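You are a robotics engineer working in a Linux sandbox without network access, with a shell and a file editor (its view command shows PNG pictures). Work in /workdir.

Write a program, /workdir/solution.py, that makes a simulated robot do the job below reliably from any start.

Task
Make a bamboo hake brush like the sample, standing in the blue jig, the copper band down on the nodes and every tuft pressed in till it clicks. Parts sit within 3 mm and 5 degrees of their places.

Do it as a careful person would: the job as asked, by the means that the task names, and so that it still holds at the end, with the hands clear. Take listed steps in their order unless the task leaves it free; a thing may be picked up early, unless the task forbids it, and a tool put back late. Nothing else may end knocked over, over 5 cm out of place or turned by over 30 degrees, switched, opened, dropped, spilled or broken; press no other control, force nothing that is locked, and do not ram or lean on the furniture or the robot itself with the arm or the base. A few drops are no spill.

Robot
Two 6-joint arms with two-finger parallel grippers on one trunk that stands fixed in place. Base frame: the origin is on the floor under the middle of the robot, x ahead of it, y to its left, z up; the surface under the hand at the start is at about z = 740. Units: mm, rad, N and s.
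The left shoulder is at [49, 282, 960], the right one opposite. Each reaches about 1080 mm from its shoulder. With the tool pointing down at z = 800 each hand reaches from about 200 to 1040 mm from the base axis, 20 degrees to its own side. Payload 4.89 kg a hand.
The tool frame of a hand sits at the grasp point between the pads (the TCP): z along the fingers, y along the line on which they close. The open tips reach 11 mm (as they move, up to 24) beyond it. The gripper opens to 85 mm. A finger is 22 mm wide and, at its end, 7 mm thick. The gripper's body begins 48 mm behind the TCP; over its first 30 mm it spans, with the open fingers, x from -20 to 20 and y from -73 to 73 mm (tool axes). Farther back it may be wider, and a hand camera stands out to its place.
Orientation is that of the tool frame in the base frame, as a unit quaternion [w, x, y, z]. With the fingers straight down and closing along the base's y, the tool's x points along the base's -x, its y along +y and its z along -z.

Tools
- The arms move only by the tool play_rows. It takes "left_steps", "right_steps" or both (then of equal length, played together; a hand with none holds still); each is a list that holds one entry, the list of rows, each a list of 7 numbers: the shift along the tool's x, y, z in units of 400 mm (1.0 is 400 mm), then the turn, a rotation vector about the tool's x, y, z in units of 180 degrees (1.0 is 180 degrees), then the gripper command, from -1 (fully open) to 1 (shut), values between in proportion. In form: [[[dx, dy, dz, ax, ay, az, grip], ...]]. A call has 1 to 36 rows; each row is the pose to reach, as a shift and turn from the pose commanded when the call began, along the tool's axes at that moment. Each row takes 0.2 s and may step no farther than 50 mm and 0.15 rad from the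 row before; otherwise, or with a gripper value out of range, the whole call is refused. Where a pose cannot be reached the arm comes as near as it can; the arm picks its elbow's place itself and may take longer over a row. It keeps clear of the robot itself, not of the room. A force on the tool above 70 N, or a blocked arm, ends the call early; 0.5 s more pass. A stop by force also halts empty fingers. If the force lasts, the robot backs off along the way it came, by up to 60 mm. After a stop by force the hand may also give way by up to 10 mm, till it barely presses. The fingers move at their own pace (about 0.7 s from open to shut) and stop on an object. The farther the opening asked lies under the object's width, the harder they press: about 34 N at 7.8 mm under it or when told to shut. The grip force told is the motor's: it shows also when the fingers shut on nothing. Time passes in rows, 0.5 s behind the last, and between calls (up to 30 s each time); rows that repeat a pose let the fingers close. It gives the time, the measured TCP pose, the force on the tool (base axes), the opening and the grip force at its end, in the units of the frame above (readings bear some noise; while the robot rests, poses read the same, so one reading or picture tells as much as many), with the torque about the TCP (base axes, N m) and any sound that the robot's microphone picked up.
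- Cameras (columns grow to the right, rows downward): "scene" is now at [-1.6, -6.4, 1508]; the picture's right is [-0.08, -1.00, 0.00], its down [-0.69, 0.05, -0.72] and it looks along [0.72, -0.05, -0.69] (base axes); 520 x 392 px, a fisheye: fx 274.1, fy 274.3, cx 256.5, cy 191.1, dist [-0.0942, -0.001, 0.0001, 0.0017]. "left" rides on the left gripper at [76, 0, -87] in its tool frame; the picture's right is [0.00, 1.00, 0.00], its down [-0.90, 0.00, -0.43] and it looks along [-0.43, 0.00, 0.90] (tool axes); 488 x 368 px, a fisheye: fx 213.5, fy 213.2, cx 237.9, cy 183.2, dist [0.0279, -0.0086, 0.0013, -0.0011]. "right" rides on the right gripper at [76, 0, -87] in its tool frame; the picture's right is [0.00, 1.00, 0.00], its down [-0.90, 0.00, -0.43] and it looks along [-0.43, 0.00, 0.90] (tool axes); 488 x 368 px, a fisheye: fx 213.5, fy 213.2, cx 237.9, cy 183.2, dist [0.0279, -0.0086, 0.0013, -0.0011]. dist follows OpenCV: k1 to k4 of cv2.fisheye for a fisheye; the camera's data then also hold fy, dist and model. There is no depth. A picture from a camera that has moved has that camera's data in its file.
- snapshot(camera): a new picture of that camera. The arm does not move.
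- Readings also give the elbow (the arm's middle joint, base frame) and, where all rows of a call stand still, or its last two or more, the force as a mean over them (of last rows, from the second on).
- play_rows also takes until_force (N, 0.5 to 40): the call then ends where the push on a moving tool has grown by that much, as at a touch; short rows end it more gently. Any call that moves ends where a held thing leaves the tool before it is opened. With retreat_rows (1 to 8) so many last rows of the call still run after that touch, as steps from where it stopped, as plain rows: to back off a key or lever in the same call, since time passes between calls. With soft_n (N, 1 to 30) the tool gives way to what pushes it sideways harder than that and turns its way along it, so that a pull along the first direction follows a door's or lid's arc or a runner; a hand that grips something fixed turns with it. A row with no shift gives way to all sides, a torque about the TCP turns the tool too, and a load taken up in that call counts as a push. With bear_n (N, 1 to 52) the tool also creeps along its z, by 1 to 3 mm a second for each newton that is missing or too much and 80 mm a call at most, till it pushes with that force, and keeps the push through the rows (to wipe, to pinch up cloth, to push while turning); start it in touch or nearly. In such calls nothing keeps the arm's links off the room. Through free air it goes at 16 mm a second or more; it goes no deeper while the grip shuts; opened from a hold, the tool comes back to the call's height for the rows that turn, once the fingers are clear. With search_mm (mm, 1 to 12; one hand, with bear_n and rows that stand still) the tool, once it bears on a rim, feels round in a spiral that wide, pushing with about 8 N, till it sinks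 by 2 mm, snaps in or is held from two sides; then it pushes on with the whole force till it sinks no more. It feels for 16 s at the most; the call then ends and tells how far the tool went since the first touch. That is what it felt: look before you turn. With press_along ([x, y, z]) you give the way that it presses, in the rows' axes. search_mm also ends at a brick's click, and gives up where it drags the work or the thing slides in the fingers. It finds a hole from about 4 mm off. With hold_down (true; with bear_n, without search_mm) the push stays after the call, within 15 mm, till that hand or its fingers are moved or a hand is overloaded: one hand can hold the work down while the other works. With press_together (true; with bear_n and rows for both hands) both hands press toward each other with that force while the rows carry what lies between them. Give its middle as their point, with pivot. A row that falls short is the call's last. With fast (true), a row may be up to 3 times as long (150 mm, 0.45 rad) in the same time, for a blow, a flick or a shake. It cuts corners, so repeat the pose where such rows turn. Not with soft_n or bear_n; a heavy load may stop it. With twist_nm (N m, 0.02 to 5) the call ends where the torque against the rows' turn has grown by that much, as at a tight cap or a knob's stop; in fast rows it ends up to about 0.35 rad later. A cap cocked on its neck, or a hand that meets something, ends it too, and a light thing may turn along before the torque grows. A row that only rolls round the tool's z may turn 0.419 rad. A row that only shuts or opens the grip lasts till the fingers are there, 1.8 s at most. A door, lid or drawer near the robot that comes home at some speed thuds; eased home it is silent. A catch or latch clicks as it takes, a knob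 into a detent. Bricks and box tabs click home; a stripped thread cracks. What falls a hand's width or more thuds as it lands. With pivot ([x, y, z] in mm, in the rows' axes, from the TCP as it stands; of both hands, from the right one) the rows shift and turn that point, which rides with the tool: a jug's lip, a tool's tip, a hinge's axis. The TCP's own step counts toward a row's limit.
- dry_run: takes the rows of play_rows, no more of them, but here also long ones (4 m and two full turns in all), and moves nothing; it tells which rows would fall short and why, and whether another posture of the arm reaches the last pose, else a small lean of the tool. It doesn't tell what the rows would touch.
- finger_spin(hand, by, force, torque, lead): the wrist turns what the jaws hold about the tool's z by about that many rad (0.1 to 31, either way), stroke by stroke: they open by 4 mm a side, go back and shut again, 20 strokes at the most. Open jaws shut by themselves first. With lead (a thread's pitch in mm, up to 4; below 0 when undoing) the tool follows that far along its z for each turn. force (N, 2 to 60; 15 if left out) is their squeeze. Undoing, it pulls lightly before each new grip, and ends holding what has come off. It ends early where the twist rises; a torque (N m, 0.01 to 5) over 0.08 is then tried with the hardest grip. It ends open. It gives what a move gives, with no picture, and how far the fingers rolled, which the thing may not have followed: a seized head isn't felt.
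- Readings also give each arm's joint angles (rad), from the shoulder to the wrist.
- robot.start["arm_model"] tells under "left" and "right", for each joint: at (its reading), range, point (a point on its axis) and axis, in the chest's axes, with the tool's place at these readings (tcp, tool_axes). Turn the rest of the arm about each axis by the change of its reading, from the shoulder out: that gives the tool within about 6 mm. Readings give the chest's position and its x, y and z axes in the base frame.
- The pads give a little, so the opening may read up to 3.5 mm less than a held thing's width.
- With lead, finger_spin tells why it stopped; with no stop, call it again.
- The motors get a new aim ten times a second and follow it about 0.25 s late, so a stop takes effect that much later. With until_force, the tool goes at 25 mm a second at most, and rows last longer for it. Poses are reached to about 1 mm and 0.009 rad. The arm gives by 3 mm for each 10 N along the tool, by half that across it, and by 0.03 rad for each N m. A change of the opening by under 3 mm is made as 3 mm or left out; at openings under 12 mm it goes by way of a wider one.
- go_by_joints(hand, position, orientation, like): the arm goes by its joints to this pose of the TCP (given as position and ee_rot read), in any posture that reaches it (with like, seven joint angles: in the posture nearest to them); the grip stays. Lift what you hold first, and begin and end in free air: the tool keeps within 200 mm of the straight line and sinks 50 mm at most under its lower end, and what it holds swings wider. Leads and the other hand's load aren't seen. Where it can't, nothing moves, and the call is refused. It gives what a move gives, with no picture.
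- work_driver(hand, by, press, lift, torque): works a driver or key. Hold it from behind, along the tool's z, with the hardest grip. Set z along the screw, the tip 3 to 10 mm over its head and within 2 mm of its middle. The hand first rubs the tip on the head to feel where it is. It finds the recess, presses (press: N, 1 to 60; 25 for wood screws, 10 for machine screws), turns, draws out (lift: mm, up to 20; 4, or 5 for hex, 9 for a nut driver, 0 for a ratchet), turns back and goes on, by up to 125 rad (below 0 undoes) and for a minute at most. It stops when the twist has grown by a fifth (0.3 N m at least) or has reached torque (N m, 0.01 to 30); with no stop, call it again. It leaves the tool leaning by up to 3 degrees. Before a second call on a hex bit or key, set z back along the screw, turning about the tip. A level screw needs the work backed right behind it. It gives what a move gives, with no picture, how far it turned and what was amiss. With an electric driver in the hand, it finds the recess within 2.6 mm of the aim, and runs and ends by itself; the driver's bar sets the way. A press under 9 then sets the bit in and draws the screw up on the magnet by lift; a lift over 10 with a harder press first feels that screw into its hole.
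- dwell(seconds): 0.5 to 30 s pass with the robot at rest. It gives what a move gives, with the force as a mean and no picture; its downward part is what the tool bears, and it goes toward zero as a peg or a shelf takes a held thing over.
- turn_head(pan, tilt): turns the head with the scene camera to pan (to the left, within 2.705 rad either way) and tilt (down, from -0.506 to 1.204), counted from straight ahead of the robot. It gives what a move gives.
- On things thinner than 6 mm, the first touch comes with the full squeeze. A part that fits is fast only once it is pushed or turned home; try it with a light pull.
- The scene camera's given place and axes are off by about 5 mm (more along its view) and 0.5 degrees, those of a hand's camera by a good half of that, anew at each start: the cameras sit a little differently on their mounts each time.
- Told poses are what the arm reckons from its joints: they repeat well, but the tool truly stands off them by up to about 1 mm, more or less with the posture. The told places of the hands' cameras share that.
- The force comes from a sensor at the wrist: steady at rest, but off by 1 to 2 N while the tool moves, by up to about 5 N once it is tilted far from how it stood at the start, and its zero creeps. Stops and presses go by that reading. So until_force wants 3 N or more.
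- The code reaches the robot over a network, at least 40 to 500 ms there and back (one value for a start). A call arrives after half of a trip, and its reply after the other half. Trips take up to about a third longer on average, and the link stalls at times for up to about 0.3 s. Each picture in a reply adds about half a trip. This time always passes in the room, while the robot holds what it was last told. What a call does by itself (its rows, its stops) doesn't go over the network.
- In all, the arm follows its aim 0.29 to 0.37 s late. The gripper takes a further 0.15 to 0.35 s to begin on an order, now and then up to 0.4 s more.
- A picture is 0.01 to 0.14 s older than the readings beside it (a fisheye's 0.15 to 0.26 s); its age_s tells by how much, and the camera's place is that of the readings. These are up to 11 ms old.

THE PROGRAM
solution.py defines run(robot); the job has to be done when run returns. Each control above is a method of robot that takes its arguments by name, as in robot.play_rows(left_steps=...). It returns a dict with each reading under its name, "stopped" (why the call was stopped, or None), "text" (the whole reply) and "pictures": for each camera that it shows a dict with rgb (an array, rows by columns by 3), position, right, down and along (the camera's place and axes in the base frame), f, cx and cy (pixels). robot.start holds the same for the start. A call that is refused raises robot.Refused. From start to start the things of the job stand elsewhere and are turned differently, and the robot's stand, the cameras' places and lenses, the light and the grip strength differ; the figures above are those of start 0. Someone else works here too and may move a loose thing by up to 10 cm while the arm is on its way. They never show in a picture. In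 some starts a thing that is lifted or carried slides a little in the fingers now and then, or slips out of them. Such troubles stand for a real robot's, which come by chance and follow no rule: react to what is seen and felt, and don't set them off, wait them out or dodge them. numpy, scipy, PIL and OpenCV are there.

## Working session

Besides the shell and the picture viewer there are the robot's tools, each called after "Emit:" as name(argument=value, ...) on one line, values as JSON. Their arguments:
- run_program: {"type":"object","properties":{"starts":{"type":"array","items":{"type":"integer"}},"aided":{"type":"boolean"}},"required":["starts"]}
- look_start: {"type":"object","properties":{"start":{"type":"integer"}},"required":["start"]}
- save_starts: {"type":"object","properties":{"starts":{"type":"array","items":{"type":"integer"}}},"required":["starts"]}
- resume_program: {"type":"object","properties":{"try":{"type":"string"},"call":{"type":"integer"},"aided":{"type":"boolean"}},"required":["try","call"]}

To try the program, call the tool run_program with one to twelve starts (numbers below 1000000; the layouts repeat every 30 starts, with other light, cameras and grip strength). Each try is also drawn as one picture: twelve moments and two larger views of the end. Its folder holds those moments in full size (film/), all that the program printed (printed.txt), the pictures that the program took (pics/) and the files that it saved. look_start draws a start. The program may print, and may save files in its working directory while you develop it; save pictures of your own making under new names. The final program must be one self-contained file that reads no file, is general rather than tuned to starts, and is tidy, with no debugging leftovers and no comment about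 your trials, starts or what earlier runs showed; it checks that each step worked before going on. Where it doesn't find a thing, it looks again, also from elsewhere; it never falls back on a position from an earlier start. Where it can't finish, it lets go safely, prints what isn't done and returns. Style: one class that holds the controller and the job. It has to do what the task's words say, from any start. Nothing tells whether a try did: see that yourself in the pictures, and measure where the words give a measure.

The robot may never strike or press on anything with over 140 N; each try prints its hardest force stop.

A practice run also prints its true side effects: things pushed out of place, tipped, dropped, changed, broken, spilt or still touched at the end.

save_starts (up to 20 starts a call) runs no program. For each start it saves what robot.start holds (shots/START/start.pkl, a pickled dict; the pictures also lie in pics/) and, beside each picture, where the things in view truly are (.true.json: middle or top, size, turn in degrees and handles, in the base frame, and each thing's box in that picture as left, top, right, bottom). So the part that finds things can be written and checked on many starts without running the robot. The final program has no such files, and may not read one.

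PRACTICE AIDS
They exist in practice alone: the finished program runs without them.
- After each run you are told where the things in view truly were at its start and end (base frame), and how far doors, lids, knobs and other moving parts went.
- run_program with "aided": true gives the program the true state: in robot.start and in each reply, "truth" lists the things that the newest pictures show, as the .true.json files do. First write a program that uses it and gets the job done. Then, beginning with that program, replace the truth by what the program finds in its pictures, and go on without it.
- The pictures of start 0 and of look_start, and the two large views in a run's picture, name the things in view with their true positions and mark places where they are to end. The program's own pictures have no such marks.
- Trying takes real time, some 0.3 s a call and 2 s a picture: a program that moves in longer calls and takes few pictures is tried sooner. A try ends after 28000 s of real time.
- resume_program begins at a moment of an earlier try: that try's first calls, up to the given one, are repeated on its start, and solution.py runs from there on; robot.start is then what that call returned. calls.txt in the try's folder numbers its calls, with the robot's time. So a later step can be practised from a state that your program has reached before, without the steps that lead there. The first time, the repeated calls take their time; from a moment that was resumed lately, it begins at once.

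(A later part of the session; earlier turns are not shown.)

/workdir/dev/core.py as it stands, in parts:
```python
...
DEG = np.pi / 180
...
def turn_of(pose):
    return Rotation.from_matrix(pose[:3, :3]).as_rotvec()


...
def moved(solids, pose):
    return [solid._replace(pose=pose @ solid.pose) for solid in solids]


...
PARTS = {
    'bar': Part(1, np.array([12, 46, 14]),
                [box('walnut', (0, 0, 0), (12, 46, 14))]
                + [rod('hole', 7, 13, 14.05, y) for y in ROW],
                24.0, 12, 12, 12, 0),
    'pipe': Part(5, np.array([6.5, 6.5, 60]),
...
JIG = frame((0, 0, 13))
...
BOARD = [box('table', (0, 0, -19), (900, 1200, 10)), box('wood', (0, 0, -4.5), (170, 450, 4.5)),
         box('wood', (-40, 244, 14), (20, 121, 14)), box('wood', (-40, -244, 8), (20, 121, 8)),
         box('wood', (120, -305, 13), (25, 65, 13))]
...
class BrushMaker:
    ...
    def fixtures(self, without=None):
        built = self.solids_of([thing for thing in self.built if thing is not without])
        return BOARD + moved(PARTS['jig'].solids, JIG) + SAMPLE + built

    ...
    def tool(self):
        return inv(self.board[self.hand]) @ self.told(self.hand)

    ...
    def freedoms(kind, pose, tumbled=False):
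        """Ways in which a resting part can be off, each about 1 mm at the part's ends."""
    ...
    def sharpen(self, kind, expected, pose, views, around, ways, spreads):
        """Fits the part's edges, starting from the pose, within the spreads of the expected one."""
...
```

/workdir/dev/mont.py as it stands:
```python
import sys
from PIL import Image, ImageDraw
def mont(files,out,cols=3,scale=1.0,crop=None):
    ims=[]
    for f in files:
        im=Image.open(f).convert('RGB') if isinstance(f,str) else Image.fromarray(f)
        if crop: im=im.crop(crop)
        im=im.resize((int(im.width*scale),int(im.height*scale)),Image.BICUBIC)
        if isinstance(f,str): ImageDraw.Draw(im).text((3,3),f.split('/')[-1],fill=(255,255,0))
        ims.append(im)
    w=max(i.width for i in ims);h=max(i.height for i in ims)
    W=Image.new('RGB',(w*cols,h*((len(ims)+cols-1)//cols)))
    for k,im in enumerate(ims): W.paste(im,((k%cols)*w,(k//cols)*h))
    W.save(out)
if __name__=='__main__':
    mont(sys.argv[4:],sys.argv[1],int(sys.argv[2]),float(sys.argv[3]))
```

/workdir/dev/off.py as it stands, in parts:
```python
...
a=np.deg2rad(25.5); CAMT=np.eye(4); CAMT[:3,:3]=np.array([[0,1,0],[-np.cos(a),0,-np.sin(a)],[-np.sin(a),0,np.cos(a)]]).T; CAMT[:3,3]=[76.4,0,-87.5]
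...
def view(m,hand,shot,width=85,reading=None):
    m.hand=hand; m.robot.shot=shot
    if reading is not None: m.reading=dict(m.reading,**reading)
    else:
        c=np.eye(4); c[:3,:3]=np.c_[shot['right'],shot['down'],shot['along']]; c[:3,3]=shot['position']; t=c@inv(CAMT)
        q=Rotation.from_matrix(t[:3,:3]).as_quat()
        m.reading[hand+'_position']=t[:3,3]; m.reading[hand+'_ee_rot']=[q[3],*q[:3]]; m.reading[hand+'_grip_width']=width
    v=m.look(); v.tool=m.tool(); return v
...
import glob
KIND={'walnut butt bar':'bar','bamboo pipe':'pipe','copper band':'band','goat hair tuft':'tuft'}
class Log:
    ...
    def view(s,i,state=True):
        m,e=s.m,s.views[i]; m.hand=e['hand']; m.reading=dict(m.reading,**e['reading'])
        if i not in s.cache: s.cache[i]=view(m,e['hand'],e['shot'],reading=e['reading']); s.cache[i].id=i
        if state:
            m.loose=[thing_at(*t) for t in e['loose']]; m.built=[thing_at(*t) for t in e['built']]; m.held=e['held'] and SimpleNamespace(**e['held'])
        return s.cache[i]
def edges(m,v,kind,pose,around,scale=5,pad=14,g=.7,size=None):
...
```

```bash
cd /workdir; head -36 runs/012_start3/printed.txt; sed -n 1,16p runs/011_start1/printed.txt | cut -c1-200;  grep -h "calibrated" runs/01[01]*/printed.txt
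```

```text
move [  24.6 -252.2  -86.9] err [ 0.2 -0.6 -0.2] [0.0, -0.001, 1.0, 0.0]
move [100. 100.   0.] err [ 0.9  0.1 -0.1] [0.0, -0.001, 1.0, 0.0]
move [-100. -100.    0.] err [ 0.3 -0.1 -0.4] [0.0, -0.001, 1.0, 0.0]
move [100. 100.   0.] err [0.6 0.  0. ] [0.0, -0.001, 1.0, 0.0]
move [-100. -100.    0.] err [ 0.1  0.2 -0.2] [0.0, -0.001, 1.0, 0.0]
move [100. 100.   0.] err [ 0.5  0.1 -0.4] [0.0, -0.001, 1.0, 0.0]
move [-100. -100.    0.] err [ 0.2  0.2 -0.7] [0.0, -0.001, 1.0, 0.0]
move [-100. -100.    0.] err [ 0.1 -0.5 -0.4] [0.0, -0.001, 1.0, 0.0]
move [100. 100.   0.] err [ 0.7 -0.  -0.4] [0.0, -0.001, 1.0, 0.0]
move [-100. -100.    0.] err [ 0.5 -0.2 -0.4] [0.0, -0.001, 1.0, 0.0]
move [100. 100.   0.] err [ 0.8 -0.4 -0.4] [0.0, -0.001, 1.0, 0.0]
down
move [ 0.  0. -4.] err [ 0.7 -0.2 -0.6] [0.0, -0.001, 1.0, 0.0]
move [ 0.  0. -4.] err [0.4 0.  0. ] [0.0, -0.001, 1.0, 0.0]
move [ 0.  0. -4.] err [ 0.4 -0.1 -0.3] [0.0, -0.001, 1.0, 0.0]
move [ 0.  0. -4.] err [ 0.5  0.  -0.4] [0.0, -0.001, 1.0, 0.0]
move [ 0.  0. -4.] err [ 0.6 -0.2 -0.3] [0.0, -0.001, 1.0, 0.0]
axis 0
move [0.5 0.  0. ] err [ 0.1 -0.2 -0.3] [0.0, -0.001, 1.0, 0.0]
move [0.5 0.  0. ] err [ 0.5 -0.4 -0.3] [0.0, -0.001, 1.0, 0.0]
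move [0.5 0.  0. ] err [ 0.  -0.4 -0.3] [0.0, -0.001, 1.0, 0.0]
move [0.5 0.  0. ] err [ 0.8  0.2 -0.2] [0.0, -0.001, 1.0, 0.0]
move [-0.5  0.   0. ] err [-0.1 -0.5 -0.3] [0.0, -0.001, 1.0, 0.0]
move [-0.5  0.   0. ] err [ 0.4 -0.5 -0.3] [0.0, -0.001, 1.0, 0.0]
move [-0.5  0.   0. ] err [-0.2 -0.2 -0.5] [0.0, -0.001, 1.0, 0.0]
move [-0.5  0.   0. ] err [ 0.3 -0.2 -0.5] [0.0, -0.001, 1.0, 0.0]
move [-0.5  0.   0. ] err [ 0.8 -0.2 -0.5] [0.0, -0.001, 1.0, 0.0]
move [-0.5  0.   0. ] err [ 0.5  0.2 -0.3] [0.0, -0.001, 1.0, 0.0]
move [0.5 0.  0. ] err [ 0.   0.2 -0.3] [0.0, -0.001, 1.0, 0.0]
move [0.5 0.  0. ] err [ 0.7 -0.1 -0.2] [0.0, -0.001, 1.0, 0.0]
move [2. 0. 0.] err [ 0.2  0.5 -0.1] [0.0, -0.001, 1.0, 0.0]
move [-2.  0.  0.] err [ 0.8 -0.3 -0.3] [0.0, -0.001, 1.0, 0.0]
move [2. 0. 0.] err [0.3 0.4 0.1] [0.0, -0.001, 1.0, 0.0]
move [-2.  0.  0.] err [ 0.5 -0.3 -0.2] [0.0, -0.001, 1.0, 0.0]
axis 1
move [0.  0.5 0. ] err [ 0.5 -0.8 -0.1] [0.0, -0.001, 1.0, 0.0]
  22.7 #12 calibrated left mount [ 1.89 -1.14  6.54] [0.11 0.36 0.15] board [649.87  35.01 748.9 ] 0.015079721585614176  | est-true [-0.1  0.  -0.1] yaw -90.0 tilt 0
  58.7 #28 calibrated right mount [ 0.99 -1.12 -1.35] [0.14 0.23 0.14] board [649.94  34.94 748.3 ] -0.08386729068341678  | est-true [-0.1 -0.1 -0.7] yaw -90.0 tilt 0
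  72.3 #33 stock True views [1, 5, 6, 7, 11, 12] cpu 3.0
         tuft [ -40.  -148.    31.5] z[0. 0. 1.] y90.0  | est-true [-0.3 -0.  -0.2] yaw -90.0 tilt 0
         tuft [ -40.  -342.    31.5] z[0. 0. 1.] y90.0  | est-true [-0.6 -2.  -0.2] yaw -90.0 tilt 0
         pipe [-39. 148.  64.] z[0. 0. 1.] y90.0  | est-true [ 1.2 -0.  -0.7] yaw -90.0 tilt 0
         pipe [-39. 196.  64.] z[0. 0. 1.] y90.0  | est-true [ 1.2 -0.  -0.7] yaw -90.0 tilt 0
         pipe [-39. 244.  64.] z[0. 0. 1.] y90.0  | est-true [ 1.3 -0.  -0.7] yaw -90.0 tilt 0
         pipe [-40. 292.  64.] z[0. 0. 1.] y90.0  | est-true [ 0.4 -0.  -0.7] yaw -90.0 tilt 0
         pipe [-40. 340.  64.] z[0. 0. 1.] y90.0  | est-true [ 0.4 -0.  -0.7] yaw -90.0 tilt 0
         band [143.46 149.5    7.5 ] z[0. 0. 1.] y125.1  | est-true [ 0.6  0.2 -0.2] yaw -54.0 tilt 0
         bar [158.7   14.33  14.  ] z[0. 0. 1.] y-168.7  | est-true [ 0.7  0.  -0.7] yaw -170.0 tilt 0
         tuft [ -67.92 -337.35   24.5 ] z[0. 0. 1.] y90.0  | est-true [-0.5 -0.3 -0.2] yaw 180.0 tilt 0
         tuft [ -38.02 -409.08   24.5 ] z[0. 0. 1.] y90.0  | est-true [ 0.3 -2.1 -0.2] yaw -142.0 tilt 0
         tuft [ -73.83 -399.81   24.5 ] z[0. 0. 1.] y90.0  | est-true [ 0.5 -1.8 -0.2] yaw -109.0 tilt 0
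  72.3 #33 CHOOSE bar [158.7   14.33  14.  ] z[0. 0. 1.] y-168.7 right head 11 pitch -0 open 40.0 final cpu 0.0
  25.6 #12 calibrated left mount [-0.28  1.93 -2.47] [-0.35  0.3   0.23] board [699.99 -14.21 748.9 ] 0.1603626670469413  | est-true [-0.   0.8 -0.1] yaw -90.0 tilt 0
  62.0 #27 calibrated right mount [ 2.62 -2.35 -3.52] [-0.19  0.11  0.13] board [700.19 -15.3  747.8 ] 0.10273890049953716  | est-true [ 0.2 -0.3 -1.2] yaw -90.0 tilt 0
  22.7 #12 calibrated left mount [ 1.89 -1.14  6.54] [0.11 0.36 0.15] board [649.87  35.01 748.9 ] 0.015079721585614176  | est-true [-0.1  0.  -0.1] yaw -90.0 tilt 0
  58.7 #28 calibrated right mount [ 0.99 -1.12 -1.35] [0.14 0.23 0.14] board [649.94  34.94 748.3 ] -0.08386729068341678  | est-true [-0.1 -0.1 -0.7] yaw -90.0 tilt 0
  24.0 #12 calibrated left mount [0.38 0.65 1.45] [-0.21  0.34  0.13] board [649.53 -14.7  748.5 ] -0.2226330201518831  | est-true [-0.5  0.3 -0.5] yaw -90.0 tilt 0
  61.4 #27 calibrated right mount [-1.99 -1.73  1.97] [-0.55  0.2   0.08] board [649.95 -14.58 748.5 ] -0.3644397594557075  | est-true [-0.1  0.4 -0.5] yaw -90.0 tilt 0
  24.5 #12 calibrated left mount [3.34 0.98 1.64] [-0.31  0.02 -0.19] board [749.52  35.23 748.8 ] 0.1908866360388454  | est-true [-0.5  0.2 -0.2] yaw -90.0 tilt 0
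  62.9 #27 calibrated right mount [ 0.32  2.08 -1.22] [-0.45  0.17 -0.08] board [749.54  36.76 748.8 ] 0.19004615604576539  | est-true [-0.5  1.8 -0.2] yaw -90.0 tilt 0
```

```bash
cd /workdir; cat > dev/t14.py <<'E'
from off import *
ims=[]
for run in sys.argv[1:]:
    L=Log(run); m=L.m
    for e in L.views:
        if e['by']!='hover' or e['held']['kind']!='bar': continue
        v=L.view(e['id']); exp=m.tool()@m.held.pose; held=moved(PARTS['bar'].solids,exp)
        ways=m.freedoms('jig',JIG)
        j=m.sharpen('jig',JIG,JIG,[v],BOARD+held,ways,[1.5]*3)
        b=m.sharpen('bar',exp,exp,[v],m.fixtures(),m.freedoms('bar',exp),[1.5]*3)
        tr={t['name']:t['centre'] for t in e['truth']}; rel=np.array(tr['walnut butt bar'])-tr['iron brush jig']
        print(run,e['id'],'jig',j[:3,3],turn_of(j)/DEG,'bar exp',exp[:3,3],'seen',b[:3,3],turn_of(b@inv(exp))/DEG,'rel seen',(b-j)[:2,3],'true rel',rel)
        ims+=[edges(m,v,'jig',j,BOARD+held,3,size=(200,280)),edges(m,v,'bar',b,m.fixtures(),3,size=(120,280))]
cv2.imwrite('v/a.png',np.hstack([cv2.resize(i,(i.shape[1]*640//i.shape[0],640)) for i in ims[:6]])[...,::-1])
E
python3 dev/t14.py 11:1 11:7 11:10 10; grep -h -A2 "held.*w 2[34]\.[0-9]" runs/01[01]*/printed.txt | cut -c1-200
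```

```text
11:1 15 jig [ 0.18  0.25 13.  ] [ 0.    0.   -0.01] bar exp [-0.01 -0.54 51.31] seen [ 0.35 -0.93 51.31] [-0.    0.    0.08] rel seen [ 0.17 -1.18] true rel [ 0. -2. 39.]
11:7 18 jig [ 0.39  0.34 13.  ] [ 0.    0.   -0.01] bar exp [-0.89  0.42 51.21] seen [-0.92 -0.23 51.21] [-0.  -0.   0.1] rel seen [-1.32 -0.57] true rel [-1.  0. 38.]
11:10 15 jig [-0.2   0.01 13.  ] [0.   0.   0.02] bar exp [-0.32 -0.16 52.  ] seen [-0.52 -0.09 52.  ] [ 0.    0.   -0.55] rel seen [-0.32 -0.1 ] true rel [ 0.  0. 39.]
10 18 jig [-0.37  0.22 13.  ] [ 0.    0.   -0.03] bar exp [-0.63 -0.36 51.8 ] seen [-0.39  0.19 51.8 ] [-0.   -0.   -0.01] rel seen [-0.03 -0.02] true rel [ 0.  0. 39.]
 128.7 #45   held 18 shift [-2.05 -0.28  1.77] turn [ 0.   -0.71  0.  ] w 24.0  | est-true [-0.2  1.4 -3.2] yaw 90.0 tilt 0
 132.6 #46     touch 4 True tool [0.04 0.69 9.23] F [-0.2  0.7  0.1]  | est-true [ 0.2  1.2 -3. ] yaw 90.0 tilt 0
 135.4 #47     touch 7 True tool [ 0.04  1.29 -1.07] F [1.41 3.3  1.1 ]  | est-true [ 0.3  0.8 -2.3] yaw 90.0 tilt 1
--
  90.1 #41   held 15 px [0.5  0.61] shift [ 0.07 -0.21  0.07] turn [-0.    0.02 -0.  ] w 24.1  | est-true [ 0.1  1.3 -1.5] yaw -90.0 tilt 1
  93.5 #42     touch 4 True tool [-0.14  0.6   9.44] F [-0.4  0.1 -0.2]  | est-true [-0.1  1.6 -0.3] yaw -90.0 tilt 1
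  95.6 #43     touch 8 True tool [-0.34  1.4   4.64] F [-0.4  2.7  1.5]  | est-true [-0.3  1.5 -1.1] yaw -90.0 tilt 6
--
  95.2 #40   held 15 px [0.27 0.35] shift [ 0.02 -0.09  0.04] turn [-0.    0.04 -0.  ] w 24.0  | est-true [-0.5  0.3 -0.5] yaw 89.0 tilt 0
  99.7 #41     touch 4 True tool [0.05 0.07 0.46] F [0.5 0.2 1. ]  | est-true [ 0.   0.5 -0. ] yaw 89.0 tilt 0
 103.2 #43   let go [ 0.08  0.06 28.46] z[ 0. -0.  1.] y90.0  | est-true [ 0.   0.5 -0. ] yaw 89.0 tilt 0 real 174
--
 126.3 #52   held 18 px [0.35 1.71] shift [-0.08 -0.01 -0.05] turn [-0.   -0.02 -0.  ] w 24.1  | est-true [-0.4  0.6  0.1] yaw 90.0 tilt 0
 131.2 #53     touch 4 True tool [0.55 0.33 0.26] F [-0.8 -0.1  2. ]  | est-true [0.3 0.5 0.1] yaw 90.0 tilt 1
 134.5 #55   let go [ 0.78  0.3  28.25] z[-0.  0.  1.] y89.6  | est-true [0.3 0.5 0.1] yaw 90.0 tilt 0 real 221
```

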